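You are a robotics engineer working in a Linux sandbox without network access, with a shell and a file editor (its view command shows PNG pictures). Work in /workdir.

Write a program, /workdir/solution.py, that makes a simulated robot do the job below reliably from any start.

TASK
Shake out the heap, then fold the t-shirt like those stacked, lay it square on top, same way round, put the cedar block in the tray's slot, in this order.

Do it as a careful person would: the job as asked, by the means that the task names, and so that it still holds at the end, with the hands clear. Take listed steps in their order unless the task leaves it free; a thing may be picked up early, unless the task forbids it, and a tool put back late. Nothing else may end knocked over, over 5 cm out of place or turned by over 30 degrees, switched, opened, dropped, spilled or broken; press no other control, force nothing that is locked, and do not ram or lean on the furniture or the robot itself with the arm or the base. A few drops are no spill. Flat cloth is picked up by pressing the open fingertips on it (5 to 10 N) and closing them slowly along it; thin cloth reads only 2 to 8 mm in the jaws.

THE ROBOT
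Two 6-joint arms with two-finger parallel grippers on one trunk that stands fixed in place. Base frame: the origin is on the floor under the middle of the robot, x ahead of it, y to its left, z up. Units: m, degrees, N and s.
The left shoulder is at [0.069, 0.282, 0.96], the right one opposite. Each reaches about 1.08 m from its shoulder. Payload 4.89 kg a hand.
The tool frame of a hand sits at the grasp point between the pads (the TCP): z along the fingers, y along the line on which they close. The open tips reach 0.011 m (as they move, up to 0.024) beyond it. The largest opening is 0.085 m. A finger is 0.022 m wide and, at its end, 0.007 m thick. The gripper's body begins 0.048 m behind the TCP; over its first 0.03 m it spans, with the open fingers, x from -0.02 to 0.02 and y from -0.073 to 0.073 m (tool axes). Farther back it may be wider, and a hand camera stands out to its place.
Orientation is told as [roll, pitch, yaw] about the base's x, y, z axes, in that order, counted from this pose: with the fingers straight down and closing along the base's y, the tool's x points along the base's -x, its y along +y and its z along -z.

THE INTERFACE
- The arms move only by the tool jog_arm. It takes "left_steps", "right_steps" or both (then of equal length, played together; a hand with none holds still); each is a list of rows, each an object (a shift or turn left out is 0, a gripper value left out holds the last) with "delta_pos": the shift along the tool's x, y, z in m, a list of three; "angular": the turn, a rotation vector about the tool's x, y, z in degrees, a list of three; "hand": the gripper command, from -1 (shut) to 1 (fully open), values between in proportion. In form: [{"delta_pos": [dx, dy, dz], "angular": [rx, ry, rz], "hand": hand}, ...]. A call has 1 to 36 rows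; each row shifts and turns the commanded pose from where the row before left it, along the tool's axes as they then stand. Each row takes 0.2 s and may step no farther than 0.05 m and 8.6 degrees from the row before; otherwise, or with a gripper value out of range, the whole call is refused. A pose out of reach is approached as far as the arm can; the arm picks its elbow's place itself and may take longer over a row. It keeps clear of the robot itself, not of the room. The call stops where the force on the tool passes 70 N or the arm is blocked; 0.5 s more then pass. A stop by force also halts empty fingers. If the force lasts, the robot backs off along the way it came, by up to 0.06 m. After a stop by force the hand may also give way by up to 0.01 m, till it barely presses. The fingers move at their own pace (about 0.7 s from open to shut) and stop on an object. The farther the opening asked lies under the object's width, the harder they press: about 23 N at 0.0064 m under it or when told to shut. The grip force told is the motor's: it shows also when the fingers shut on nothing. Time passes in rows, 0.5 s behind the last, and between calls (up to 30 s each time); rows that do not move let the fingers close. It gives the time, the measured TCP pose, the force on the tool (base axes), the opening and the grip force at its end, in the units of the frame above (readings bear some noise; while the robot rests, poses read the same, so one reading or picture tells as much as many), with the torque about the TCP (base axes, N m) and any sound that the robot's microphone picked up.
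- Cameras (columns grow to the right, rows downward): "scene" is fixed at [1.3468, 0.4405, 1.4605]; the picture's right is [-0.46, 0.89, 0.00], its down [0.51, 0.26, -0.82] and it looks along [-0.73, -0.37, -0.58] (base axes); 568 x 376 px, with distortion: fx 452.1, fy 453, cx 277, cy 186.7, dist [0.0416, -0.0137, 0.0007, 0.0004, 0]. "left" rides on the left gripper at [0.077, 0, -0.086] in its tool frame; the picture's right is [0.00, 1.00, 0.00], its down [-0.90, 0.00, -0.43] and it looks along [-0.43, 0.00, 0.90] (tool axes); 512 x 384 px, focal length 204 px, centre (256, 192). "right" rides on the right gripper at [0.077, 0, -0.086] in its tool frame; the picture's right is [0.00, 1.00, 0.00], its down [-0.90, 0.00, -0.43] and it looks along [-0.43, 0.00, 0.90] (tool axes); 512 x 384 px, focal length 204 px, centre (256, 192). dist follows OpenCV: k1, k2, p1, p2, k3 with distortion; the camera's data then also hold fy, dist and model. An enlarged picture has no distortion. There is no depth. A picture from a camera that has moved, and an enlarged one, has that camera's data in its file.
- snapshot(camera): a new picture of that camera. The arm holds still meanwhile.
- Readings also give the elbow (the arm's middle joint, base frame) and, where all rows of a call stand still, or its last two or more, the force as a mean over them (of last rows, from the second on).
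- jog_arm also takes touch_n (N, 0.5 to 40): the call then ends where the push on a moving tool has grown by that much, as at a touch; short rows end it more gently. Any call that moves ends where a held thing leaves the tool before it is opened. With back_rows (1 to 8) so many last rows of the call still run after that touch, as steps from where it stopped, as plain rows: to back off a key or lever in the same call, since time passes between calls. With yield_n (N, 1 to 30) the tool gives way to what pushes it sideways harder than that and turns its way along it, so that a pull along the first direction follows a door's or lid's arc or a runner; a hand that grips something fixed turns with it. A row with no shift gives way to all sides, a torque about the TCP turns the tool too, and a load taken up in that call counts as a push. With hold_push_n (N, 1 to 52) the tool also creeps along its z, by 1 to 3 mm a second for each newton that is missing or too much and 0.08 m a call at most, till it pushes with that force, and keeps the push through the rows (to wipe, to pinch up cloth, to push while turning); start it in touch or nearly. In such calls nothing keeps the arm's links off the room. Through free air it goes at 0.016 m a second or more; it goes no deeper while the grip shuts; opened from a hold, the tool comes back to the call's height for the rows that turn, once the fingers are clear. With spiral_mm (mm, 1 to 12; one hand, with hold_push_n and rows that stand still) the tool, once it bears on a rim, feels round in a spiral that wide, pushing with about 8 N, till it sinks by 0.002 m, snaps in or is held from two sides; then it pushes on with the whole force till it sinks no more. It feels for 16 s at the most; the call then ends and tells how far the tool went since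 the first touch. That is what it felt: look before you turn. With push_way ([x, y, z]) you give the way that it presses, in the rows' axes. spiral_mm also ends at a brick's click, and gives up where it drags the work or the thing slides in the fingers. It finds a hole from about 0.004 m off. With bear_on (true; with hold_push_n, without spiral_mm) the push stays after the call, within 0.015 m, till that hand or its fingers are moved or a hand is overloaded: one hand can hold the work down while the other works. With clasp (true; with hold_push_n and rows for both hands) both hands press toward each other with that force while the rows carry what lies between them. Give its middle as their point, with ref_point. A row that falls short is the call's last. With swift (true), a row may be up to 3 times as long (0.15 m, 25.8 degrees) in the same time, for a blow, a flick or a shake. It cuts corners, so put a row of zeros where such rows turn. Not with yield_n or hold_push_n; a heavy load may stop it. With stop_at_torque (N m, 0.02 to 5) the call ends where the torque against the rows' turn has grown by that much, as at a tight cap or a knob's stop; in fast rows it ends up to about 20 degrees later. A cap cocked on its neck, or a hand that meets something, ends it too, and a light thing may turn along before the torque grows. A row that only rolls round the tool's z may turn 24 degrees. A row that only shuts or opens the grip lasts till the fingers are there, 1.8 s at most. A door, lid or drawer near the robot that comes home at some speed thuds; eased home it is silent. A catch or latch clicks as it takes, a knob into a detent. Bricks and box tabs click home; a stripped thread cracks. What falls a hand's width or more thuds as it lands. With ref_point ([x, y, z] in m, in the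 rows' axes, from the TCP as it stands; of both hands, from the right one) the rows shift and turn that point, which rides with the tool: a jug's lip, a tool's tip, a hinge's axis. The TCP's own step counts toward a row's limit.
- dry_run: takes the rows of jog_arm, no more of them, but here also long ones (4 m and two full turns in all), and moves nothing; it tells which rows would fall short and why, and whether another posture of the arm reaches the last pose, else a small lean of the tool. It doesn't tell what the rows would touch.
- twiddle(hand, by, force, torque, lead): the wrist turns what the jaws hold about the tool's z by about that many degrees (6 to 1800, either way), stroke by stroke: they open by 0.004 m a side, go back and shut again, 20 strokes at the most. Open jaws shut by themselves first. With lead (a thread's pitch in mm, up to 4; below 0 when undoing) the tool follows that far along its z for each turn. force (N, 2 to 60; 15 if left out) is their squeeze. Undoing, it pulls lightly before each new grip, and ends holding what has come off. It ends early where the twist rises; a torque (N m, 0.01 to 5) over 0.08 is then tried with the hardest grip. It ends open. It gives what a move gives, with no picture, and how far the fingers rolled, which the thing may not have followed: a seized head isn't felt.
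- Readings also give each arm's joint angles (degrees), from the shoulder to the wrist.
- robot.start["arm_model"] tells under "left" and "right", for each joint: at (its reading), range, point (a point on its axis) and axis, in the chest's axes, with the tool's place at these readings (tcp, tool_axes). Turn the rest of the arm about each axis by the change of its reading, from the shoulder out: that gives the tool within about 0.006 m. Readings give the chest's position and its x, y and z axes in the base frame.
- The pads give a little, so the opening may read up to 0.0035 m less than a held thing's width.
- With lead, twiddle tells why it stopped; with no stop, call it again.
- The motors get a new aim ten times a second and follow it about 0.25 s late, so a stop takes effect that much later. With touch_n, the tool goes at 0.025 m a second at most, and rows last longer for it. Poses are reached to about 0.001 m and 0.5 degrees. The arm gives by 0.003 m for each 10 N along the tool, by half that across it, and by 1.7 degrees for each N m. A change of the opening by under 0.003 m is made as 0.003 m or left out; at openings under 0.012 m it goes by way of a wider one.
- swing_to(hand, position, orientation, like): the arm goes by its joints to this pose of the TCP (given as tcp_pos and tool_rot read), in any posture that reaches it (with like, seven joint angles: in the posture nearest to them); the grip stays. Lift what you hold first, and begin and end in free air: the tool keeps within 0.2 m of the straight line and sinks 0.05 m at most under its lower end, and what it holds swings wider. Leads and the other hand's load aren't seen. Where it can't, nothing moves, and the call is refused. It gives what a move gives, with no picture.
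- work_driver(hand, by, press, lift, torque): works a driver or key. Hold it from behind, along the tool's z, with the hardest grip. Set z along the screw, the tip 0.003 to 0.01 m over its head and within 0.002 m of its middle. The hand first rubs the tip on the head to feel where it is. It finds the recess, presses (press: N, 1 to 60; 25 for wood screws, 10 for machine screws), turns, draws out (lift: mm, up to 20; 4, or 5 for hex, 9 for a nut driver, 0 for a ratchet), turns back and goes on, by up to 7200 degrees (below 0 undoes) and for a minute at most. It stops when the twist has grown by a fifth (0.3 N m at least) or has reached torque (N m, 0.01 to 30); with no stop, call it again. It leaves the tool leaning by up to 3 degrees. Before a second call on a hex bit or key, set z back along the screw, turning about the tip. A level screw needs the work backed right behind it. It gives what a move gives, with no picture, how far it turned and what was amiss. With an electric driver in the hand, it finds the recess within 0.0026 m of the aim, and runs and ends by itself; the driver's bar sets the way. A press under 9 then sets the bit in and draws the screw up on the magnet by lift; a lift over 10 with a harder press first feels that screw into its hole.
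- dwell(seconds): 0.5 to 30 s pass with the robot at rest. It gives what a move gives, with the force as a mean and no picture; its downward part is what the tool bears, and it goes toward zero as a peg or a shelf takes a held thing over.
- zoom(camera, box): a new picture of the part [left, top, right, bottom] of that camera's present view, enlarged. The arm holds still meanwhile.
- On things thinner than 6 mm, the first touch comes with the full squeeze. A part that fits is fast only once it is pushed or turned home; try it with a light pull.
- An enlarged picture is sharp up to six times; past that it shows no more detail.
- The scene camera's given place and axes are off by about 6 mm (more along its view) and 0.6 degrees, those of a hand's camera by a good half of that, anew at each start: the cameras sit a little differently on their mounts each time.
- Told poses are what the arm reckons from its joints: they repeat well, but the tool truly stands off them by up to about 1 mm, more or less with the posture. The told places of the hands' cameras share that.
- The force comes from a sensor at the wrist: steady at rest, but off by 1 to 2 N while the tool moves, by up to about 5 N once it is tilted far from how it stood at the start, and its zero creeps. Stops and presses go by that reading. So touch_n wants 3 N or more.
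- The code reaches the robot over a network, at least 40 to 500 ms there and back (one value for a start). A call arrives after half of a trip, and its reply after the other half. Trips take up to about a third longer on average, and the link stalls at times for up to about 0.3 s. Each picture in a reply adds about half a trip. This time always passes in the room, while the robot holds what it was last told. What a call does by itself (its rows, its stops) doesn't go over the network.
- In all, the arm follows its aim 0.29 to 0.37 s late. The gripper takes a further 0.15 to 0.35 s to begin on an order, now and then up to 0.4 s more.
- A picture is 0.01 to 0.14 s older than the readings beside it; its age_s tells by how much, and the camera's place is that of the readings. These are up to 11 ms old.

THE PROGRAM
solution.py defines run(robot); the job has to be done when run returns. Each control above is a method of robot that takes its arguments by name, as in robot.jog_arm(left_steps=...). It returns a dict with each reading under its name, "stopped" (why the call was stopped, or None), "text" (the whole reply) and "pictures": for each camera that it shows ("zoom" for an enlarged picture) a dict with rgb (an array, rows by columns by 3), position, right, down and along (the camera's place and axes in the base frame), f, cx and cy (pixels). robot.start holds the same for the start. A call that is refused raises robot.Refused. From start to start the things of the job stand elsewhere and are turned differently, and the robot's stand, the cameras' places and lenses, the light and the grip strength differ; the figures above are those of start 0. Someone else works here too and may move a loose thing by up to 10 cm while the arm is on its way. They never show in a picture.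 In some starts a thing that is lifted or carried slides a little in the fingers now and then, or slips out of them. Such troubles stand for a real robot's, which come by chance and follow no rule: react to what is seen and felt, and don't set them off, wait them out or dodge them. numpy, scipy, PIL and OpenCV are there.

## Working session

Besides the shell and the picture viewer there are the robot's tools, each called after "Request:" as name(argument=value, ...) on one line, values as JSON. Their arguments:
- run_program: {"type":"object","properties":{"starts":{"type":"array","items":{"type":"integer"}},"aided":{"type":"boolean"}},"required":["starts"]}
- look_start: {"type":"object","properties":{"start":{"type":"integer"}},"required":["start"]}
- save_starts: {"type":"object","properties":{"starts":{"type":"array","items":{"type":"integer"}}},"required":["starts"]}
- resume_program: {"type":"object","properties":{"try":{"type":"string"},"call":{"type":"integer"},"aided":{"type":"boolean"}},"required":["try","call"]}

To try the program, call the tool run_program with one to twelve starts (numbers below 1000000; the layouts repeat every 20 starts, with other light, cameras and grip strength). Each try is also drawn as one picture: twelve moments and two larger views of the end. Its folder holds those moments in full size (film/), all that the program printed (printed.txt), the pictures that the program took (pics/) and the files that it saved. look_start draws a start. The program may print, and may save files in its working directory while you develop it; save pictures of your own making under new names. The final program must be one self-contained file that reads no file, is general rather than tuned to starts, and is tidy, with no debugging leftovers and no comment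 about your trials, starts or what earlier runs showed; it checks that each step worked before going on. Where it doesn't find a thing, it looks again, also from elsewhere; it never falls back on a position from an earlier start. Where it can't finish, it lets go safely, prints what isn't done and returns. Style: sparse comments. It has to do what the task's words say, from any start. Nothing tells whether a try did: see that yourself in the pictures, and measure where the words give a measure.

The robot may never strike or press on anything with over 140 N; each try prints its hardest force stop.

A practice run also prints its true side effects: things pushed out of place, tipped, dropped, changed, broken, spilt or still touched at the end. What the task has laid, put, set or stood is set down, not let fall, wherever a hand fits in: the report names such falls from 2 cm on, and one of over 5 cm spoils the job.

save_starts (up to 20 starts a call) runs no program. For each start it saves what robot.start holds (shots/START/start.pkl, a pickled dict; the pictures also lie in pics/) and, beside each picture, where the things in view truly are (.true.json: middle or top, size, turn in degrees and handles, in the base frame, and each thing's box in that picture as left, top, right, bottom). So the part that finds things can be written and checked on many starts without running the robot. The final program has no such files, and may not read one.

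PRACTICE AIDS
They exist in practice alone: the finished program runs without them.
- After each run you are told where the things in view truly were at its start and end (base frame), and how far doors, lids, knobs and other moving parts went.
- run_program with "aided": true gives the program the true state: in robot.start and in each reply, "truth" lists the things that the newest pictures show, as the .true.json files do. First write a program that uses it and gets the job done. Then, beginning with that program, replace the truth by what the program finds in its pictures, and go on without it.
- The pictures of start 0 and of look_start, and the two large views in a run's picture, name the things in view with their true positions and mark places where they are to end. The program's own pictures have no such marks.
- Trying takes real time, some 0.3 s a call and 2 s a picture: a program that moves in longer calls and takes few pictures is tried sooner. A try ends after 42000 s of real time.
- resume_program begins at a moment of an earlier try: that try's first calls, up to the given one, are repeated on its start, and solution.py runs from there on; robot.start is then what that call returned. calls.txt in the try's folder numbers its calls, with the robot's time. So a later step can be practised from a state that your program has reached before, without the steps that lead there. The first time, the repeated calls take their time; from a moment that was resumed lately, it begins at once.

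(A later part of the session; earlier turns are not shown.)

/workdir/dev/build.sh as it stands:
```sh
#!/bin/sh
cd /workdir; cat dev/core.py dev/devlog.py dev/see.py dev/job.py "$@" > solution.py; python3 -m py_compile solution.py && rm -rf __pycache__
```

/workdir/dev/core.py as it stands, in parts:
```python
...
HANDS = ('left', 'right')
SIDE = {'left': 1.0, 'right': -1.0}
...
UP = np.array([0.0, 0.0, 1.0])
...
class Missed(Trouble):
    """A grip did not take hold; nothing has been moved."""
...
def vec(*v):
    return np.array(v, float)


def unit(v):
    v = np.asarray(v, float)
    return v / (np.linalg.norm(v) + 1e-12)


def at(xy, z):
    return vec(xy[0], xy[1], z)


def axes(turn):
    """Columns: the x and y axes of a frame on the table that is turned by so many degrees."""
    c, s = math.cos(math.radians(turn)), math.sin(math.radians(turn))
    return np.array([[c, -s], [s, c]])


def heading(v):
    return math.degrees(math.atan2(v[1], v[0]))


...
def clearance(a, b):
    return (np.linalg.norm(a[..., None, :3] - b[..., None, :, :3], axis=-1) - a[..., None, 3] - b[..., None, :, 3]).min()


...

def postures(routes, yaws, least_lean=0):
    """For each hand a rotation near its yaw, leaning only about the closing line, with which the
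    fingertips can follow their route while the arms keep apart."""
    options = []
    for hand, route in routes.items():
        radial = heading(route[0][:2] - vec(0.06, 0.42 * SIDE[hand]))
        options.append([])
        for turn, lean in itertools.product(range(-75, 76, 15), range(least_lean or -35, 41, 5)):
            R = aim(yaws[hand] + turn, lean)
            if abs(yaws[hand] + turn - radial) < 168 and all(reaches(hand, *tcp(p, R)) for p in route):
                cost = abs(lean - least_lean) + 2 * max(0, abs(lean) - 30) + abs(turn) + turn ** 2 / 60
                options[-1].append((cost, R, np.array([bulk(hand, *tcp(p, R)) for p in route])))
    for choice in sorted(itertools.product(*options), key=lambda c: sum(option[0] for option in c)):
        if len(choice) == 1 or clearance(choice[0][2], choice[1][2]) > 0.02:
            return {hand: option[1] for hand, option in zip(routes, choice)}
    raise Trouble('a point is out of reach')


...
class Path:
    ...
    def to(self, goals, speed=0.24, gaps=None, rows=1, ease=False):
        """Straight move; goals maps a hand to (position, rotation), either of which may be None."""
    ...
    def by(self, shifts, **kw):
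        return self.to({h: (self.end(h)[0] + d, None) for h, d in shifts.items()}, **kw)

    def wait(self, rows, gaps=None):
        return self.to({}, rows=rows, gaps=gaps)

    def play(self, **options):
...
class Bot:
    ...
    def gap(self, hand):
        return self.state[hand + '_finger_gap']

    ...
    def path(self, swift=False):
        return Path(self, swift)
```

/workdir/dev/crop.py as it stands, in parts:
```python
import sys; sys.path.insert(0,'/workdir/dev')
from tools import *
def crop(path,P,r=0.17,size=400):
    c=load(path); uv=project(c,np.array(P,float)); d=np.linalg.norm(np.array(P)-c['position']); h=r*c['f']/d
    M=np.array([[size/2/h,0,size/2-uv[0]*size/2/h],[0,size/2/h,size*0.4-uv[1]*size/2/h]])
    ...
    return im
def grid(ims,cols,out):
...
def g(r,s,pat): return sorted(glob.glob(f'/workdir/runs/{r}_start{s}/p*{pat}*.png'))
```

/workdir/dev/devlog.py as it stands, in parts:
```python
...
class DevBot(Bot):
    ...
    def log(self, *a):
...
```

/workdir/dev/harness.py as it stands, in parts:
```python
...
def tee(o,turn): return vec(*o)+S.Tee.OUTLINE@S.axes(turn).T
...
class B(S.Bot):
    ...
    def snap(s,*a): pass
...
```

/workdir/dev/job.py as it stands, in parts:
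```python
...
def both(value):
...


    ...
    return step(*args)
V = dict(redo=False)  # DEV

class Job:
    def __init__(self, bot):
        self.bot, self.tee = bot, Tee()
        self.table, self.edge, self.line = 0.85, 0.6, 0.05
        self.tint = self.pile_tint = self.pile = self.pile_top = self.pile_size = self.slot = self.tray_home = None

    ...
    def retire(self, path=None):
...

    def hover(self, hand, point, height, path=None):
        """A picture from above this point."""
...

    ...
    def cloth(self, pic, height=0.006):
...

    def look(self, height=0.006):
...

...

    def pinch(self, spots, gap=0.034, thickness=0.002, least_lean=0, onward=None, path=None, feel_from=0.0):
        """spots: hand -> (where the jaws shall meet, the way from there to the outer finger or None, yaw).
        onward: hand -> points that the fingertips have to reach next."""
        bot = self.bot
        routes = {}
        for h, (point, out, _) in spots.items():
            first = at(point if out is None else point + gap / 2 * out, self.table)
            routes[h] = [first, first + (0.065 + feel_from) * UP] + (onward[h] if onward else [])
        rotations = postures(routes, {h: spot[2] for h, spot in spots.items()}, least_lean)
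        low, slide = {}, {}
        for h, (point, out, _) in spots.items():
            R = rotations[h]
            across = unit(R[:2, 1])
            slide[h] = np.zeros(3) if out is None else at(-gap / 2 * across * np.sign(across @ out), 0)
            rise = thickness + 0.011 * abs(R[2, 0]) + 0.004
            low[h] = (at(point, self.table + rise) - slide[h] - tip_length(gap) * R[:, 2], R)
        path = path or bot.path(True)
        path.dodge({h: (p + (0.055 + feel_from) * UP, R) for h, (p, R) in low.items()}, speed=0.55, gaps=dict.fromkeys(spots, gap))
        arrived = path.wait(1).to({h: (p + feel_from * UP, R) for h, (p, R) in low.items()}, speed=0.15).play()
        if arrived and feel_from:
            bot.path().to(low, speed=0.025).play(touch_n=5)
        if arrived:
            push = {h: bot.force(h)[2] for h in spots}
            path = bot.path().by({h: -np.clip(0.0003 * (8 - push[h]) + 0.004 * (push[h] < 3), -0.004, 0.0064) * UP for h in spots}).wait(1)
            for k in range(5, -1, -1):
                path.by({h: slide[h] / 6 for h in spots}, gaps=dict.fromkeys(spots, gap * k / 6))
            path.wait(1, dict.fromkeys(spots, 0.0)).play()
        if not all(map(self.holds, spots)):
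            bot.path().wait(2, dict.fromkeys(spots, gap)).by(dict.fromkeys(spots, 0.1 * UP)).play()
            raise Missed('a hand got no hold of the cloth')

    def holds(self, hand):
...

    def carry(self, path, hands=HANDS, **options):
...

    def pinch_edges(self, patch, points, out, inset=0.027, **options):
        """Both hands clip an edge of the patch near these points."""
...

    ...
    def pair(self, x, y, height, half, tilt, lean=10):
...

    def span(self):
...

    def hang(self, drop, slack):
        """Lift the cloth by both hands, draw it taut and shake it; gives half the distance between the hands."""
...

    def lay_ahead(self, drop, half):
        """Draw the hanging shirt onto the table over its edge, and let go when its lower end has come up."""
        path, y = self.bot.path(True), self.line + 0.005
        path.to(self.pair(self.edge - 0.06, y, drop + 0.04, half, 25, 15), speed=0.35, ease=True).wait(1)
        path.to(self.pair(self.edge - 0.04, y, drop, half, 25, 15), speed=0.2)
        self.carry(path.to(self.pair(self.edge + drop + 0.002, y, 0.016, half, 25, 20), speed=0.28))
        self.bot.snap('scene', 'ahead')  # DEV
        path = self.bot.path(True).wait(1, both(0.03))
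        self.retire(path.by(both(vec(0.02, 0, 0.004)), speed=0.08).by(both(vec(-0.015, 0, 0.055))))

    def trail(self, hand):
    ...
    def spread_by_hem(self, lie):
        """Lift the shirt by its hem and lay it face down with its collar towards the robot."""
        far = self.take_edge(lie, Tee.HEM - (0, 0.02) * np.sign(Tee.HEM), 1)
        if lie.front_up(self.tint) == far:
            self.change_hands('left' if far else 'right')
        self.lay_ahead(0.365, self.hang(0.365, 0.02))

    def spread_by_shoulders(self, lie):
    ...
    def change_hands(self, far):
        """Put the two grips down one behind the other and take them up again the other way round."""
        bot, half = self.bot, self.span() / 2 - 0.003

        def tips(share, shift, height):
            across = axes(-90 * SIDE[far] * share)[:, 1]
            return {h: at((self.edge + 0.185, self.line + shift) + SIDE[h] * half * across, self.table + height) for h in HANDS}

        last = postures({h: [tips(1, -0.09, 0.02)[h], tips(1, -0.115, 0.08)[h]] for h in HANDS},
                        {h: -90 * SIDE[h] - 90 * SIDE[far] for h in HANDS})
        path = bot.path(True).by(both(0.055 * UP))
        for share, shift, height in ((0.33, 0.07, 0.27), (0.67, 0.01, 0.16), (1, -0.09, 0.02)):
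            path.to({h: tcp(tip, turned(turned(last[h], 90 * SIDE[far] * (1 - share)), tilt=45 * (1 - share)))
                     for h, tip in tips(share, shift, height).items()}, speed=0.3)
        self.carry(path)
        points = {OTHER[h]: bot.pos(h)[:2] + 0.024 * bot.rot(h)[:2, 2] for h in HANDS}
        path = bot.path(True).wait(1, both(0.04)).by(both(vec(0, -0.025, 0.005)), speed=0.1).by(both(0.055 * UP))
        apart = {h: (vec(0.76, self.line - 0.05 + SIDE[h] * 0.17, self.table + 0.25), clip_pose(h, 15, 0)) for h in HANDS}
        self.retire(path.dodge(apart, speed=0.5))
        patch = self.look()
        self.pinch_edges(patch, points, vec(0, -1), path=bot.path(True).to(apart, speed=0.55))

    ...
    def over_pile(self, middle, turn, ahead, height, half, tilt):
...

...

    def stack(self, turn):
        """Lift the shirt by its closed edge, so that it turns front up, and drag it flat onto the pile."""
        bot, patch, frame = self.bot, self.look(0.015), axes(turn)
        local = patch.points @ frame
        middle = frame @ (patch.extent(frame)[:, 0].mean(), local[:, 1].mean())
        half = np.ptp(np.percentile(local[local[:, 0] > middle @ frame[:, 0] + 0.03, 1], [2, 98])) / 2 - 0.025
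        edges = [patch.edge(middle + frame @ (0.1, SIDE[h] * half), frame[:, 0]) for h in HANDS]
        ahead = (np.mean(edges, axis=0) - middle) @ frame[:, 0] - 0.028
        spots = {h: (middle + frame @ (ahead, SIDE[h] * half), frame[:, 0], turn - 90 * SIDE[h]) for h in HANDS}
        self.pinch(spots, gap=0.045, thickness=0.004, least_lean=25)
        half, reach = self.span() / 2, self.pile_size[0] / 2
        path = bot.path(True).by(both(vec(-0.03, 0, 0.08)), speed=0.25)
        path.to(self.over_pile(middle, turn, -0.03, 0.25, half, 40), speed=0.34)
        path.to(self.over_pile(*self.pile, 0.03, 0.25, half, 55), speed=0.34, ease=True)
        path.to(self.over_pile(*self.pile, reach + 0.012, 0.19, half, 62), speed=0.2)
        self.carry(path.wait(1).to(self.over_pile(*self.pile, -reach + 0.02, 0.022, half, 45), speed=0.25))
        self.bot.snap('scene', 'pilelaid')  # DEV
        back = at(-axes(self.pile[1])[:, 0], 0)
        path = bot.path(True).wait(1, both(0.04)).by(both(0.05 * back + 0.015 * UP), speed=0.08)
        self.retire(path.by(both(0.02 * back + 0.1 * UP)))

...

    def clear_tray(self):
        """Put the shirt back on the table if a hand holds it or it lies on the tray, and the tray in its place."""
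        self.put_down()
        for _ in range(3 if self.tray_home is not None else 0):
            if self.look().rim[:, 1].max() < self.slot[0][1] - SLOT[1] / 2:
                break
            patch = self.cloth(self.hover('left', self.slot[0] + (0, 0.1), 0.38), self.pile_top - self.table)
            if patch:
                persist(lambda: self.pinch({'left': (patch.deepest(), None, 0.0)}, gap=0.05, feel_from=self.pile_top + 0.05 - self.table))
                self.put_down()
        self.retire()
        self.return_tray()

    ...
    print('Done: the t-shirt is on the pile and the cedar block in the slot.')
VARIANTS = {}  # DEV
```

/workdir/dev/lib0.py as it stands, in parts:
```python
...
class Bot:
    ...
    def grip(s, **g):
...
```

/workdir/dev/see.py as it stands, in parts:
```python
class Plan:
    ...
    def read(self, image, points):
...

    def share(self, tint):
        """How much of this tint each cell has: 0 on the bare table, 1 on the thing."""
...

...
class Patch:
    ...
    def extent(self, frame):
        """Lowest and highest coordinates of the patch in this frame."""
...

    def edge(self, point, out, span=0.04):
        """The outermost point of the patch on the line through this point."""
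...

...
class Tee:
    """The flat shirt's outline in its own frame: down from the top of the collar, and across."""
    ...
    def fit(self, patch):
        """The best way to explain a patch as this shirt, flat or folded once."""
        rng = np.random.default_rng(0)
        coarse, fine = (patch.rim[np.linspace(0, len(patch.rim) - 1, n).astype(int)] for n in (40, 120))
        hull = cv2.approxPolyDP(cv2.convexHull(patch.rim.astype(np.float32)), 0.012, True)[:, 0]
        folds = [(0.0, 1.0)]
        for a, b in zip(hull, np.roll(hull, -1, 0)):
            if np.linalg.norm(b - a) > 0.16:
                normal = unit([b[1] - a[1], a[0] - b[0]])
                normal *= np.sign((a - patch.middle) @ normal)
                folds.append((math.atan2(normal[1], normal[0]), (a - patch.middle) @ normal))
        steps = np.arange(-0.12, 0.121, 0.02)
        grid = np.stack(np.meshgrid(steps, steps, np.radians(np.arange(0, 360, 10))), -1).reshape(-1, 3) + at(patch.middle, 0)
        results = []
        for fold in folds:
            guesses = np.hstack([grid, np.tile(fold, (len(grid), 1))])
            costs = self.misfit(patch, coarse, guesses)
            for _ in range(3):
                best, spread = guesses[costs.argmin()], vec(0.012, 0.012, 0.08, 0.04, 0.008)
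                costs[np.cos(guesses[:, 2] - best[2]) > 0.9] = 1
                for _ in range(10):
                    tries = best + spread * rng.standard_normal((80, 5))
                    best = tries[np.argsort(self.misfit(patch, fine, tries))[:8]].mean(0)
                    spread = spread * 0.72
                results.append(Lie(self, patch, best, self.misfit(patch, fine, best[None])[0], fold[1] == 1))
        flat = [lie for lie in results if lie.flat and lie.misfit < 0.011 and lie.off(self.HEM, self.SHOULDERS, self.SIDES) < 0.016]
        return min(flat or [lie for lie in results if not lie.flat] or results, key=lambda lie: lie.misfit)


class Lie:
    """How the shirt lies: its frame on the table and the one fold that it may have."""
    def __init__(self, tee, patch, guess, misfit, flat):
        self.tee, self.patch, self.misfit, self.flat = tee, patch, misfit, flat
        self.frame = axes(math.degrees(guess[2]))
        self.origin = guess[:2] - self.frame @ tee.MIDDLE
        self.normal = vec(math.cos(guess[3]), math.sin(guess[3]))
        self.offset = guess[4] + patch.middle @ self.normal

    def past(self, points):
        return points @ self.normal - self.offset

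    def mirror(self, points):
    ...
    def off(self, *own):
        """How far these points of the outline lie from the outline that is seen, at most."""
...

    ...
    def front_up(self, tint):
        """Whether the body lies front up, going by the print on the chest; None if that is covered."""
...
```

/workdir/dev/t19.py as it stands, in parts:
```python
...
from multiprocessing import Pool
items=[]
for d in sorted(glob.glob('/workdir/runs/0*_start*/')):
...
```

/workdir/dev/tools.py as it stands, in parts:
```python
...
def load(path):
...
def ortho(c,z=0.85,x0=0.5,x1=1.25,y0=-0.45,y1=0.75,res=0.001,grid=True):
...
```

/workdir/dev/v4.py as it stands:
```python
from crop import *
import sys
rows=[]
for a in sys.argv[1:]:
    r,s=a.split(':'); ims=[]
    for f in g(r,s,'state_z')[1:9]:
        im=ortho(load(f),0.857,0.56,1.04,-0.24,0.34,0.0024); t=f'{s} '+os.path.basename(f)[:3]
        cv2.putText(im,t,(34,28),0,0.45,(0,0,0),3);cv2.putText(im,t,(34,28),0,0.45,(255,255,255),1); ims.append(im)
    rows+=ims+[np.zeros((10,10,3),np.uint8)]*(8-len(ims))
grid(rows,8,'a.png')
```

```bash
cd /workdir/dev; sed -i 's/^items=\[\]/items=[]; Tee=S.Tee/' t19.py; time python3 t19.py old.pkl
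```

```text
157 states; hem free 76 ready 42 sh 20
{'f': '009_start1/p11_', 'mis': 0.004, 'hem': False, 'sh': True, 'err': 0.041, 'span': 0.28, 'onrim': 0.009, 'area': 0.105, 'ready': False, 'front': True, 'low': 0.003}
{'f': '009_start2/p11_', 'mis': 0.005, 'hem': False, 'sh': True, 'err': 0.034, 'span': 0.281, 'onrim': 0.015, 'area': 0.106, 'ready': False, 'front': False, 'low': 0.005}
{'f': '009_start3/p11_', 'mis': 0.005, 'hem': False, 'sh': True, 'err': 0.038, 'span': 0.28, 'onrim': 0.016, 'area': 0.107, 'ready': False, 'front': False, 'low': 0.005}
{'f': '009_start7/p11_', 'mis': 0.005, 'hem': False, 'sh': True, 'err': 0.04, 'span': 0.263, 'onrim': 0.017, 'area': 0.106, 'ready': False, 'front': True, 'low': 0.001}
{'f': '009_start8/p11_', 'mis': 0.003, 'hem': False, 'sh': True, 'err': 0.042, 'span': 0.281, 'onrim': 0.011, 'area': 0.107, 'ready': False, 'front': True, 'low': 0.007}
{'f': '010_start0/p20_', 'mis': 0.008, 'hem': False, 'sh': True, 'err': 0.019, 'span': 0.276, 'onrim': 0.005, 'area': 0.105, 'ready': np.True_, 'front': False, 'low': 0.01}
{'f': '010_start2/p21_', 'mis': 0.005, 'hem': False, 'sh': True, 'err': 0.026, 'span': 0.24, 'onrim': 0.015, 'area': 0.111, 'ready': np.True_, 'front': False, 'low': 0.016}
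{'f': '010_start3/p24_', 'mis': 0.006, 'hem': False, 'sh': True, 'err': 0.017, 'span': 0.284, 'onrim': 0.003, 'area': 0.106, 'ready': np.True_, 'front': False, 'low': 0.007}
{'f': '011_start12/p41_', 'mis': 0.01, 'hem': False, 'sh': False, 'err': 0.022, 'span': 0.258, 'onrim': 0.007, 'area': 0.061, 'ready': False, 'front': None, 'low': 0.036}
{'f': '011_start4/p36_', 'mis': 0.012, 'hem': False, 'sh': False, 'err': 0.022, 'span': 0.249, 'onrim': 0.002, 'area': 0.058, 'ready': False, 'front': True, 'low': 0.043}
{'f': '012_start15/p21_', 'mis': 0.022, 'hem': False, 'sh': False, 'err': 0.218, 'span': 0.277, 'onrim': 0.003, 'area': 0.044, 'ready': False, 'front': False, 'low': 0.01}
{'f': '012_start15/p32_', 'mis': 0.011, 'hem': False, 'sh': True, 'err': 0.021, 'span': 0.286, 'onrim': 0.005, 'area': 0.105, 'ready': False, 'front': False, 'low': 0.027}
{'f': '012_start16/p39_', 'mis': 0.012, 'hem': False, 'sh': False, 'err': 0.032, 'span': 0.274, 'onrim': 0.01, 'area': 0.099, 'ready': False, 'front': False, 'low': 0.015}
{'f': '012_start18/p19_', 'mis': 0.009, 'hem': False, 'sh': True, 'err': 0.044, 'span': 0.245, 'onrim': 0.014, 'area': 0.114, 'ready': False, 'front': False, 'low': 0.021}
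{'f': '012_start18/p44_', 'mis': 0.004, 'hem': False, 'sh': True, 'err': 0.004, 'span': 0.26, 'onrim': 0.002, 'area': 0.111, 'ready': False, 'front': False, 'low': 0.005}
{'f': '012_start9/p22_', 'mis': 0.006, 'hem': False, 'sh': True, 'err': 0.033, 'span': 0.265, 'onrim': 0.001, 'area': 0.108, 'ready': False, 'front': False, 'low': 0.017}
{'f': '012_start9/p30_', 'mis': 0.021, 'hem': False, 'sh': False, 'err': 0.223, 'span': 0.25, 'onrim': 0.005, 'area': 0.046, 'ready': False, 'front': None, 'low': 0.171}
{'f': '013_start2/p18_', 'mis': 0.005, 'hem': False, 'sh': True, 'err': 0.01, 'span': 0.283, 'onrim': 0.003, 'area': 0.107, 'ready': np.True_, 'front': False, 'low': 0.005}
{'f': '013_start7/p35_', 'mis': 0.002, 'hem': False, 'sh': False, 'err': 0.004, 'span': 0.273, 'onrim': 0.005, 'area': 0.073, 'ready': False, 'front': True, 'low': 0.053}
{'f': '013_start7/p46_', 'mis': 0.012, 'hem': False, 'sh': False, 'err': 0.275, 'span': 0.275, 'onrim': 0.001, 'area': 0.089, 'ready': False, 'front': None, 'low': 0.037}
real	0m24.837s
user	0m45.175s
sys	0m2.979s
```

```bash
cd /workdir/dev; cp see.py see_013.py; cp job.py job_013.py; cp core.py core_013.py; python3 - <<'E'
s=open('see.py').read()
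s=s.replace("""        self.offset = guess[4] + patch.middle @ self.normal
""","""        self.offset = guess[4] + patch.middle @ self.normal
        # A lower body that shows in full counts for more than crumpled sleeves count against it.
        if self.off(tee.HEM, tee.FLANKS, tee.SIDES) < 0.01:
            self.misfit = min(misfit, max(0.007, misfit - 0.005))
""")
open('see.py','w').write(s)
E
sh build.sh; python3 t19.py new.pkl | head -1; python3 - <<'E'
import pickle,numpy as np
a,b=[pickle.load(open('/tmp/fk/'+f,'rb')) for f in ('old.pkl','new.pkl')]
r=lambda x:{k:(round(float(v),3) if isinstance(v,(float,np.floating)) else v) for k,v in x.items()}
for x,y in zip(a,b):
    if any(x[k]!=y[k] for k in ('hem','sh','ready','front')) or abs(x['err']-y['err'])>0.01 or 'start7/p46' in x['f']: print(r(x));print(r(y));print()
E
```

```text
157 states; hem free 76 ready 43 sh 20
{'f': '012_start16/p32_', 'mis': 0.009, 'hem': True, 'sh': False, 'err': 0.005, 'span': 0.285, 'onrim': 0.005, 'area': 0.097, 'ready': False, 'front': True, 'low': 0.011}
{'f': '012_start16/p32_', 'mis': 0.007, 'hem': False, 'sh': False, 'err': 0.008, 'span': 0.285, 'onrim': 0.005, 'area': 0.097, 'ready': False, 'front': True, 'low': 0.005}

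{'f': '012_start16/p39_', 'mis': 0.012, 'hem': False, 'sh': False, 'err': 0.032, 'span': 0.274, 'onrim': 0.01, 'area': 0.099, 'ready': False, 'front': False, 'low': 0.015}
{'f': '012_start16/p39_', 'mis': 0.008, 'hem': False, 'sh': True, 'err': 0.018, 'span': 0.274, 'onrim': 0.01, 'area': 0.099, 'ready': np.True_, 'front': False, 'low': 0.009}

{'f': '013_start2/p18_', 'mis': 0.005, 'hem': False, 'sh': True, 'err': 0.01, 'span': 0.283, 'onrim': 0.003, 'area': 0.107, 'ready': np.True_, 'front': False, 'low': 0.005}
{'f': '013_start2/p18_', 'mis': 0.007, 'hem': True, 'sh': True, 'err': 0.029, 'span': 0.283, 'onrim': 0.003, 'area': 0.107, 'ready': np.True_, 'front': False, 'low': 0.009}

{'f': '013_start7/p46_', 'mis': 0.012, 'hem': False, 'sh': False, 'err': 0.275, 'span': 0.275, 'onrim': 0.001, 'area': 0.089, 'ready': False, 'front': None, 'low': 0.037}
{'f': '013_start7/p46_', 'mis': 0.01, 'hem': False, 'sh': False, 'err': 0.056, 'span': 0.275, 'onrim': 0.001, 'area': 0.089, 'ready': False, 'front': False, 'low': 0.009}
```

```bash
cd /workdir/dev; cp see_013.py see.py; python3 - <<'E'
s=open('see.py').read()
s=s.replace("""        return min(flat or [lie for lie in results if not lie.flat] or results, key=lambda lie: lie.misfit)
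""","""        best = min(flat or [lie for lie in results if not lie.flat] or results, key=lambda lie: lie.misfit)
        return best if best.misfit < 0.011 else next(self.lower_bodies(patch, hull), best)

    def lower_bodies(self, patch, hull):
        \"\"\"Lies that explain only a flat lower body, for a shirt with crumpled shoulders.\"\"\"
        for a, b in itertools.permutations(hull, 2):
            down = unit([b[1] - a[1], a[0] - b[0]])
            if abs(np.linalg.norm(b - a) - 2 * self.HALF) < 0.02 and (a - patch.middle) @ down > 0.1:
                middle = (a + b) / 2 - (self.LENGTH - self.MIDDLE[0]) * down
                lie = Lie(self, patch, vec(*middle, math.radians(heading(down)), 0, 1), 0.01, True)
                if lie.off(self.HEM, self.FLANKS, self.SIDES) < 0.012:
                    yield lie
""")
open('see.py','w').write(s)
E
sh build.sh; python3 t19.py new.pkl | head -1; cat > t20.py <<'E'
import pickle,numpy as np
a,b=[pickle.load(open('/tmp/fk/'+f,'rb')) for f in ('old.pkl','new.pkl')]
r=lambda x:{k:(round(float(v),3) if isinstance(v,(float,np.floating)) else v) for k,v in x.items()}
for x,y in zip(a,b):
    if any(x[k]!=y[k] for k in ('hem','sh','ready','front')) or abs(x['err']-y['err'])>0.01 or 'start7/p46' in x['f']: print(r(x));print(r(y));print()
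E
python3 t20.py
```

```text
157 states; hem free 76 ready 42 sh 20
{'f': '013_start7/p46_', 'mis': 0.012, 'hem': False, 'sh': False, 'err': 0.275, 'span': 0.275, 'onrim': 0.001, 'area': 0.089, 'ready': False, 'front': None, 'low': 0.037}
{'f': '013_start7/p46_', 'mis': 0.012, 'hem': False, 'sh': False, 'err': 0.275, 'span': 0.275, 'onrim': 0.001, 'area': 0.089, 'ready': False, 'front': None, 'low': 0.037}
```

```bash
cd /workdir/dev; sed -i 's/if lie.off(self.HEM, self.FLANKS, self.SIDES) < 0.012:/if lie.off(self.HEM, self.FLANKS) < 0.016 and lie.off(self.SIDES) < 0.028:/' see.py; sh build.sh; python3 t19.py new.pkl | head -1; python3 t20.py; python3 v4.py 010:0 010:2 010:3 011:4 011:5 011:6 >/dev/null 2>&1; python3 - <<'E'
from crop import *
ims=[]
for r,s,n in (('010',0,20),('010',2,21),('010',3,24),('011',4,0),('011',5,0),('011',6,0),('012',13,0),('012',9,0),('012',18,0)):
    fs=g(r,s,'state_z'); f=[x for x in fs if f'p{n+1:02d}' in x][0] if n else fs[2]
    im=ortho(load(f),0.857,0.8,1.05,-0.15,0.25,0.0008); t=f'{r}:{s} '+os.path.basename(f)[:3]
    cv2.putText(im,t,(34,28),0,0.45,(0,0,0),3);cv2.putText(im,t,(34,28),0,0.45,(255,255,255),1); ims.append(im)
grid(ims,3,'a.png')
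E
```

```text
157 states; hem free 78 ready 42 sh 20
{'f': '012_start16/p39_', 'mis': 0.012, 'hem': False, 'sh': False, 'err': 0.032, 'span': 0.274, 'onrim': 0.01, 'area': 0.099, 'ready': False, 'front': False, 'low': 0.015}
{'f': '012_start16/p39_', 'mis': 0.01, 'hem': True, 'sh': False, 'err': 0.028, 'span': 0.274, 'onrim': 0.01, 'area': 0.099, 'ready': False, 'front': False, 'low': 0.015}

{'f': '013_start7/p46_', 'mis': 0.012, 'hem': False, 'sh': False, 'err': 0.275, 'span': 0.275, 'onrim': 0.001, 'area': 0.089, 'ready': False, 'front': None, 'low': 0.037}
{'f': '013_start7/p46_', 'mis': 0.01, 'hem': True, 'sh': False, 'err': 0.006, 'span': 0.275, 'onrim': 0.001, 'area': 0.089, 'ready': False, 'front': False, 'low': 0.019}
```

View /workdir/dev/a.png

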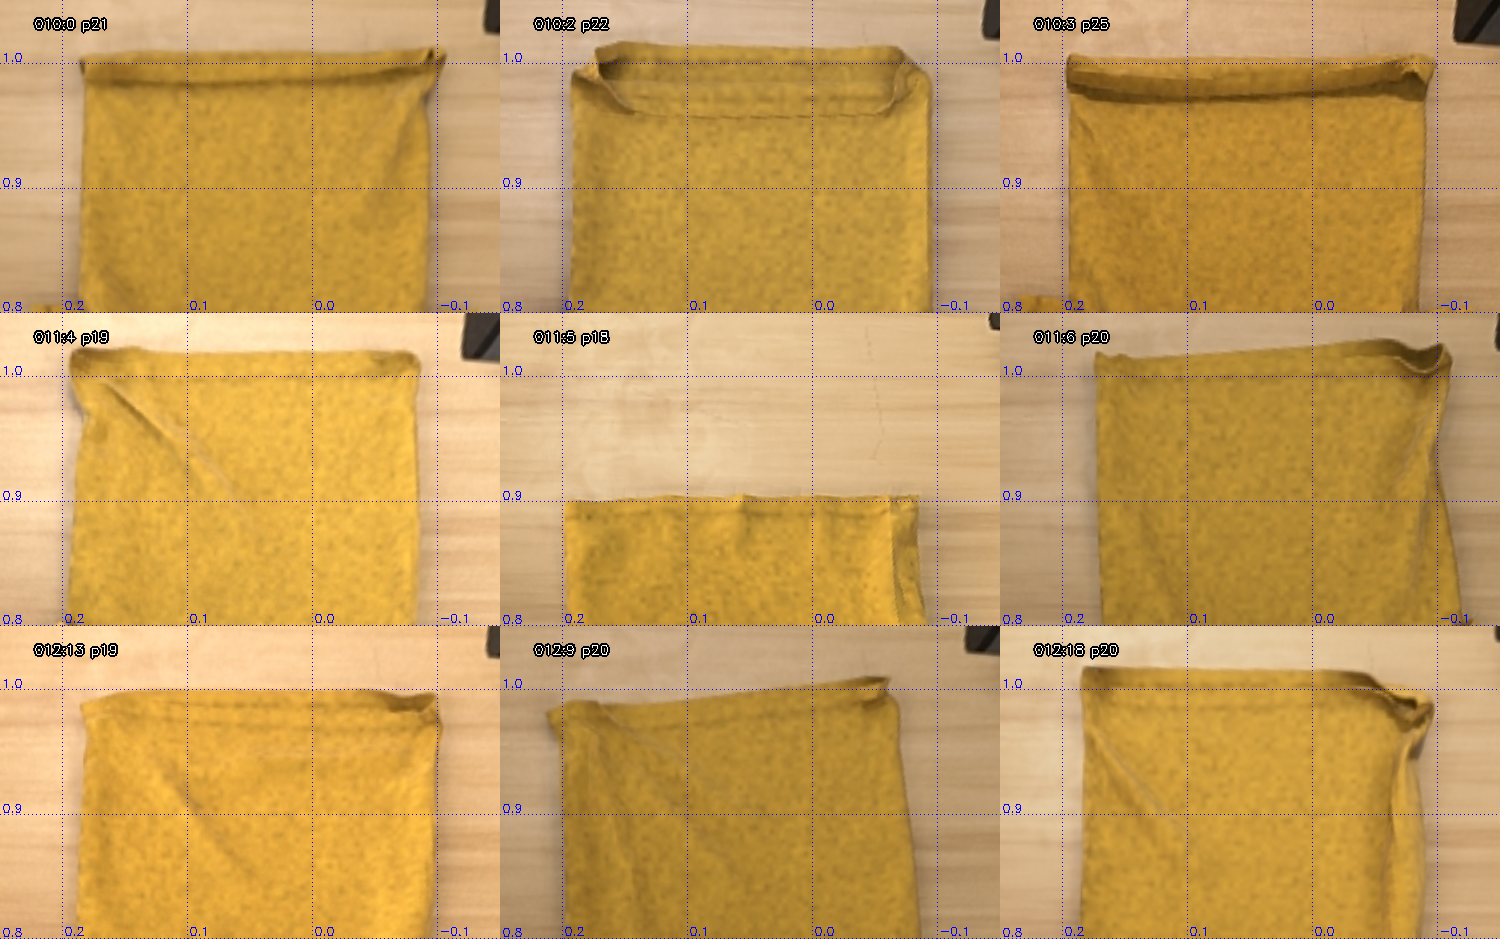

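```bash
cd /workdir/dev; cat > t21.py <<'E'
import re,glob,sys,numpy as np
for f in sorted(glob.glob('/workdir/runs/01*_start*/log.txt')):
    L=open(f).read().split('\n')
    ov=[i for i,l in enumerate(L) if 'over_scene' in l]
    out=[]
    for i in ov[:3]:
        c=[x for x in L[:i] if x.startswith('#')][-2:]
        out.append('/'.join(' '.join(g[3:] for g in re.findall(r'g(0\.\d+)',x)) for x in c))
    print(f.split('/')[-2].ljust(12),' | '.join(out), [l[5:60] for l in L if l.startswith('FOLD cross')][:1])
E
python3 t21.py; sed -n 132,241p core.py
```

```text
010_start0    []
010_start1    []
010_start2   036 036/036 036 | 036 031/036 031 | 053 028/048 028 []
010_start3    []
010_start7   021 029/021 029 | 040 025/036 025 | 021 029/021 029 []
010_start8   020 048/020 048 | 041 036/041 036 | 041 048/027 044 []
011_start10  032 025/032 025 | 055 021/051 021 | 032 032/032 032 ['cross fold [0.183, 0.193] 0.924 5.867']
011_start12  047 044/032 040 | 047 025/044 029 []
011_start14  021 023/021 023 | 048 037/039 037 | 021 028/021 028 ['cross fold [0.184, 0.195] 0.919 9.375']
011_start4   019 035/019 035 | 032 024/032 024 []
011_start5   024 048/024 044 | 032 020/028 020 | 028 032/028 028 ['cross fold [0.188, 0.209] 0.922 7.536']
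011_start6   027 027/027 023 | 034 030/030 030 | 030 027/030 027 ['cross fold [0.185, 0.189] 0.94 6.957']
012_start13  030 022/030 019 | 019 019/015 019 | 033 022/033 022 ['cross [0.189, 0.189] 0.95 -1.682']
012_start15   []
012_start16   []
012_start17   []
012_start18   []
012_start9    []
013_start0   036 040/036 040 | 043 043/040 043 | 032 032/032 029 ['cross [0.188, 0.167] 0.972 -4.116']
013_start1   024 016/024 012 | 016 020/016 020 | 072 028/068 024 ['cross [0.184, 0.179] 0.963 0.446']
013_start19  032 024/035 024 | 063 032/049 032 | 038 035/035 028 ['cross [0.189, 0.165] 0.961 0.468']
013_start2   025 031/025 028 | 045 036/028 036 | 025 017/020 017 ['cross [0.186, 0.178] 0.933 -0.386']
013_start3   035 024/035 024 | 049 024/046 024 | 021 032/021 024 ['cross [0.189, 0.178] 0.955 2.136']
013_start7   021 025/021 021 []
class Path:
    """Rows of poses and openings for both hands, played in as few calls as possible."""

    def __init__(self, bot, swift=False):
        self.bot, self.swift = bot, swift
        self.start = {h: (bot.pos(h), bot.rot(h), None) for h in HANDS}
        self.rows = []
        self.used = set()

    def end(self, hand):
        return (self.rows[-1] if self.rows else self.start)[hand]

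    def to(self, goals, speed=0.24, gaps=None, rows=1, ease=False):
        """Straight move; goals maps a hand to (position, rotation), either of which may be None."""
        gaps = gaps or {}
        step = min(speed * 0.2, 0.145 if self.swift else 0.049)
        turn = min(25.0 if self.swift else 8.4, max(8.4, step * 170))
        peak = 1.5 if ease else 1.0
        legs = {}
        for h in HANDS:
            p, R, _ = self.end(h)
            q, Q = goals.get(h, (None, None))
            shift = np.zeros(3) if q is None else q - p
            w = np.zeros(3) if Q is None else turn_between(R, Q)
            legs[h] = (p, R, shift, w)
            rows = max(rows, math.ceil(peak * np.linalg.norm(shift) / step - 1e-6),
                       math.ceil(peak * np.linalg.norm(w) / turn - 1e-6))
        self.used |= set(goals) | set(gaps)
        for i in range(1, rows + 1):
            t = i / rows
            t = t * t * (3 - 2 * t) if ease else t
            self.rows.append({h: (p + t * shift, R @ Rotation.from_rotvec(t * w, degrees=True).as_matrix(), gaps.get(h))
                              for h, (p, R, shift, w) in legs.items()})
        return self

    def room(self, first=0):
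        """How near the arms come to each other from this row on."""
        return min(clearance(*(bulk(h, *row[h][:2]) for h in HANDS)) for row in self.rows[first:])

    def dodge(self, goals, **kw):
        """Move the hands together if the arms stay apart that way, else one after the other."""
        first, tried = len(self.rows), []
        singly = [{h: goal} for h, goal in goals.items()]
        for order in ([goals], singly, singly[::-1]):
            del self.rows[first:]
            for part in order:
                self.to(part, **kw)
            if self.room(first) > 0.012:
                return self
            tried.append((self.room(first), self.rows[first:]))
        self.rows[first:] = max(tried, key=lambda t: t[0])[1]
        return self

    def by(self, shifts, **kw):
        return self.to({h: (self.end(h)[0] + d, None) for h, d in shifts.items()}, **kw)

    def wait(self, rows, gaps=None):
        return self.to({}, rows=rows, gaps=gaps)

    def play(self, **options):
        if self.swift:
            options['swift'] = True
        last = self.start
        for i in range(0, len(self.rows), 36):
            steps = {h: [] for h in self.used or HANDS}
            for row in self.rows[i:i + 36]:
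                for h in steps:
                    (p, R, _), (q, Q, gap) = last[h], row[h]
                    step = {'delta_pos': (R.T @ (q - p)).tolist(), 'angular': turn_between(R, Q).tolist()}
                    if gap is not None:
                        step['hand'] = float(np.clip(2 * gap / MAX_GAP - 1, -1, 1))
                    steps[h].append(step)
                last = row
            reply = self.bot.call('jog_arm', **{h + '_steps': s for h, s in steps.items()}, **options)
            if reply['stopped']:
                return False
        return all(np.linalg.norm(self.bot.pos(h) - last[h][0]) < 0.015 for h in self.used)


class Bot:
    def __init__(self, robot):
        self.robot = robot
        self.state = robot.start

    def call(self, name, **args):
        try:
            reply = getattr(self.robot, name)(**args)
        except self.robot.Refused as refusal:
            raise Trouble('a move was refused: %s' % refusal) from refusal
        if 'left_tcp_pos' in reply:
            self.state = reply
        return reply

    def pos(self, hand):
        return np.array(self.state[hand + '_tcp_pos'], float)

    def rot(self, hand):
        return rpy(*self.state[hand + '_tool_rot'])

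    def gap(self, hand):
        return self.state[hand + '_finger_gap']

    def force(self, hand):
        return np.array(self.state[hand + '_force'], float)

    def picture(self, camera):
        return self.call('snapshot', camera=camera)['pictures'][camera]

    def path(self, swift=False):
        return Path(self, swift)
```

```bash
cd /workdir/dev; python3 - <<'E'
s=open('core.py').read()
s=s.replace("def postures(routes, yaws, least_lean=0):","def postures(routes, yaws, least_lean=0, room=ROOM):").replace("clearance(choice[0][2], choice[1][2]) > 0.02:","clearance(choice[0][2], choice[1][2]) > room:")
open('core.py','w').write(s)
s=open('job.py').read()
def rep(a,b):
    global s
    assert s.count(a)==1,(s.count(a),a); s=s.replace(a,b)
rep("        self.table, self.edge, self.line = 0.85, 0.6, 0.05\n","        self.table, self.edge, self.line, self.room = 0.85, 0.6, 0.05, ROOM\n")
rep("""    def pinch(self, spots, gap=0.034, thickness=0.002, least_lean=0, onward=None, path=None, feel_from=0.0):
""","""    def pinch(self, spots, gap=0.034, thickness=0.002, least_lean=0, onward=None, path=None, feel_from=0.0, least_gap=0.0):
""")
rep("""        rotations = postures(routes, {h: spot[2] for h, spot in spots.items()}, least_lean)
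""","""        room, self.room = self.room, ROOM
        rotations = postures(routes, {h: spot[2] for h, spot in spots.items()}, least_lean, room)
""")
rep("""            path.wait(1, dict.fromkeys(spots, 0.0)).play()
        if not all(map(self.holds, spots)):
""","""            path.wait(1, dict.fromkeys(spots, 0.0)).play()
        else:
            self.room = room + 0.012
        if not all(self.holds(h) and bot.gap(h) > least_gap for h in spots):
""")
rep("""    def lay_ahead(self, drop, half):
        \"\"\"Draw the hanging shirt onto the table over its edge, and let go when its lower end has come up.\"\"\"
""","""    def lay_ahead(self, drop, half, curl):
        \"\"\"Draw the hanging shirt onto the table over its edge, and let go when its lower end has come up.
        curl: how much of the hem is rolled up in the jaws and has to be wiped open.\"\"\"
""")
rep("self.pair(self.edge + drop + 0.002, y, 0.016, half, 25, 20)","self.pair(self.edge + drop + 0.002 - 0.8 * curl, y, 0.016, half, 25, 20)")
rep("""        path = self.bot.path(True).wait(1, both(0.03))
        self.retire(path.by(both(vec(0.02, 0, 0.004)), speed=0.08).by(both(vec(-0.015, 0, 0.055))))
""","""        path = self.bot.path(True).wait(1, both(0.03)).by(both(vec(0.02, 0, 0.004)), speed=0.08)
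        if curl:
            path.by(both(vec(curl, 0, 0)), speed=0.08)
        self.retire(path.by(both(0.015 * UP)).by(both(vec(-0.015, 0, 0.04))) if curl else path.by(both(vec(-0.015, 0, 0.055))))
""")
rep("""        if lie.front_up(self.tint) == far:
            self.change_hands('left' if far else 'right')
        self.lay_ahead(0.365, self.hang(0.365, 0.02))
""","""        front_up = lie.front_up(self.tint)
        if front_up == far:
            self.change_hands('left' if far else 'right')
        self.lay_ahead(0.365, self.hang(0.365, 0.02), 0.02 if front_up else 0.0)
""")
rep("self.pinch_edges(patch, points, vec(0, -1), path=","self.pinch_edges(patch, points, vec(0, -1), inset=V['inset'], path=")
a=s.index("    def stack(self, turn):"); b=s.index("    def clear_tray(self):")
s=s[:a]+'''    def take_closed_edge(self, turn):
        """Clip the folded shirt's closed edge through all its layers; gives the shirt's middle and the depth of the grip."""
        patch, frame = self.look(0.015), axes(turn)
        local = patch.points @ frame
        middle = frame @ (patch.extent(frame)[:, 0].mean(), local[:, 1].mean())
        half = max(0.044, np.ptp(np.percentile(local[local[:, 0] > middle @ frame[:, 0] + 0.03, 1], [2, 98])) / 2 - V['in'])
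        edges = [patch.edge(middle + frame @ (0.1, SIDE[h] * half), frame[:, 0]) for h in HANDS]
        ahead = (np.mean(edges, axis=0) - middle) @ frame[:, 0]
        for depth, least_gap in ((0.033, 0.0048), (0.041, 0.0042), (0.046, 0.0)):
            spots = {h: (middle + frame @ (ahead - depth, SIDE[h] * half), frame[:, 0], turn - 90 * SIDE[h]) for h in HANDS}
            try:
                self.pinch(spots, gap=depth + 0.017, thickness=0.004, least_lean=25, least_gap=least_gap)
                return middle, depth
            except Missed:
                print('Gripping the folded t-shirt deeper.')
        raise Missed('the hands got no hold of the folded t-shirt')

    def stack(self, turn):
        """Lift the shirt by its closed edge, so that it turns front up, and drag it flat onto the pile."""
        bot, (middle, depth) = self.bot, self.take_closed_edge(turn)
        half, reach = self.span() / 2, self.pile_size[0] / 2
        path = bot.path(True).by(both(vec(-0.03, 0, 0.08)), speed=0.25)
        path.to(self.over_pile(middle, turn, -0.03, 0.25, half, 40), speed=0.34)
        path.to(self.over_pile(*self.pile, 0.03, 0.25, half, 55), speed=0.34, ease=True)
        path.to(self.over_pile(*self.pile, reach + 0.012, 0.218 - depth, half, 62), speed=0.2)
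        path.play(); bot.snap('scene', 'pilehang'); path = bot.path(True)  # DEV
        self.carry(path.wait(1).to(self.over_pile(*self.pile, depth - 0.008 - reach, 0.022, half, 45), speed=0.25))
        self.bot.snap('scene', 'pilelaid')  # DEV
        back = at(-axes(self.pile[1])[:, 0], 0)
        path = bot.path(True).wait(1, both(0.04)).by(both((depth + 0.022) * back + 0.015 * UP), speed=0.08)
        self.retire(path.by(both(0.02 * back + 0.1 * UP)))

    def stack_fault(self):
        """How far the shirt on the pile is off, as a share of what is allowed."""
        (middle, turn), height = self.pile, self.pile_top + 0.012 - self.table
        right = self.look(height)
        above, left = (self.cloth(self.hover('left', middle + (0.02, aside), 0.3), height) for aside in (0.0, 0.26))
        self.bot.snap('scene', 'stacked')  # DEV
        if above is None or left is None:
            return math.inf
        frame = axes(turn)
        rim = (above.rim - middle) @ frame
        low, high = np.percentile(rim, [12, 88], axis=0)
        printed = (above.points[above.plan.share(self.tint)[above.mask] < 0.4] - middle) @ frame
        if len(printed) < 40:
            return math.inf
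        chest = np.median(printed, axis=0) - (rim[:, 0].max() - Tee.PRINT[0], (low[1] + high[1]) / 2)
        # Seen from aside, what hangs down the pile seems to stick out.
        hanging = vec((left.rim - middle).dot(frame[:, 1]).max(), (middle - right.rim).dot(frame[:, 1]).max()) - self.pile_size[1] / 2
        faults = (np.abs(np.r_[low, high] - np.r_[-self.pile_size, self.pile_size] / 2).max() / 0.025,
                  np.abs(high - low - self.pile_size).max() / 0.025,
                  np.maximum(low - rim, rim - high).max() / 0.017,
                  np.abs(chest / (0.04, 0.02)).max(),
                  hanging.max() / 0.04)
        self.bot.log('STACKED', low, high, rim.min(0), rim.max(0), chest, hanging, vec(*faults), self.pile, self.pile_size)  # DEV
        return max(faults)

'''+s[b:]
rep("V = dict(redo=False)  # DEV","V = {'redo': False, 'inset': 0.021, 'in': 0.035}  # DEV")
rep("VARIANTS = {}  # DEV","VARIANTS = {8: {'in': 0.025}, 5: {'in': 0.025}}  # DEV")
open('job.py','w').write(s)
E
sed -n 1,18p core.py; cat t16.py
```

```text
import itertools
import math

import cv2
import numpy as np
from scipy import ndimage, optimize
from scipy.spatial.transform import Rotation

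HANDS = ('left', 'right')
SIDE = {'left': 1.0, 'right': -1.0}
OTHER = {'left': 'right', 'right': 'left'}
DOWN = np.diag([-1.0, 1.0, -1.0])
MAX_GAP = 0.085
UP = np.array([0.0, 0.0, 1.0])
SLOT, WALL = np.array([0.228, 0.068]), 0.006
BLOCK = np.array([0.07, 0.032, 0.02])


from harness import *
def case(name,pics,f):
    print('==',name); J,F=job(*pics)
    try: f(J)
    except S.Trouble as e: print('TROUBLE',e)
    print('   t=%.1f calls=%d'%(F.t,F.n))
_h=S.Job.hover
def hov(self,hand,*a):
    r=_h(self,hand,*a); print('   hover',hand,self.bot.pos(hand),self.bot.state[hand+'_tool_rot'],'room %.3f'%S.clearance(*(S.bulk(h,self.bot.pos(h),self.bot.rot(h)) for h in S.HANDS))); return r
S.Job.hover=hov
lie=lambda J:J.tee.fit(J.look())
for x,y,a in ((0.605,0.05,0),(0.635,0.03,3),(0.6,0.08,-3)):
    O=S.Tee.OUTLINE; lim=0.11+(0.07-0.11)*(O[:,0]-0.12)/0.245
    H=O.copy(); H[:,1]=np.minimum(O[:,1],lim); H2=H.copy(); H2[:,1]=np.maximum(H[:,1],-lim)
    P=lambda Q: synth([vec(x,y)+Q@S.axes(a).T])
    case('fold',[P(O),P(H),P(H2),P(rect(0,0.2,-0.088,0.088))],lambda J:J.fold(lie(J)))
```

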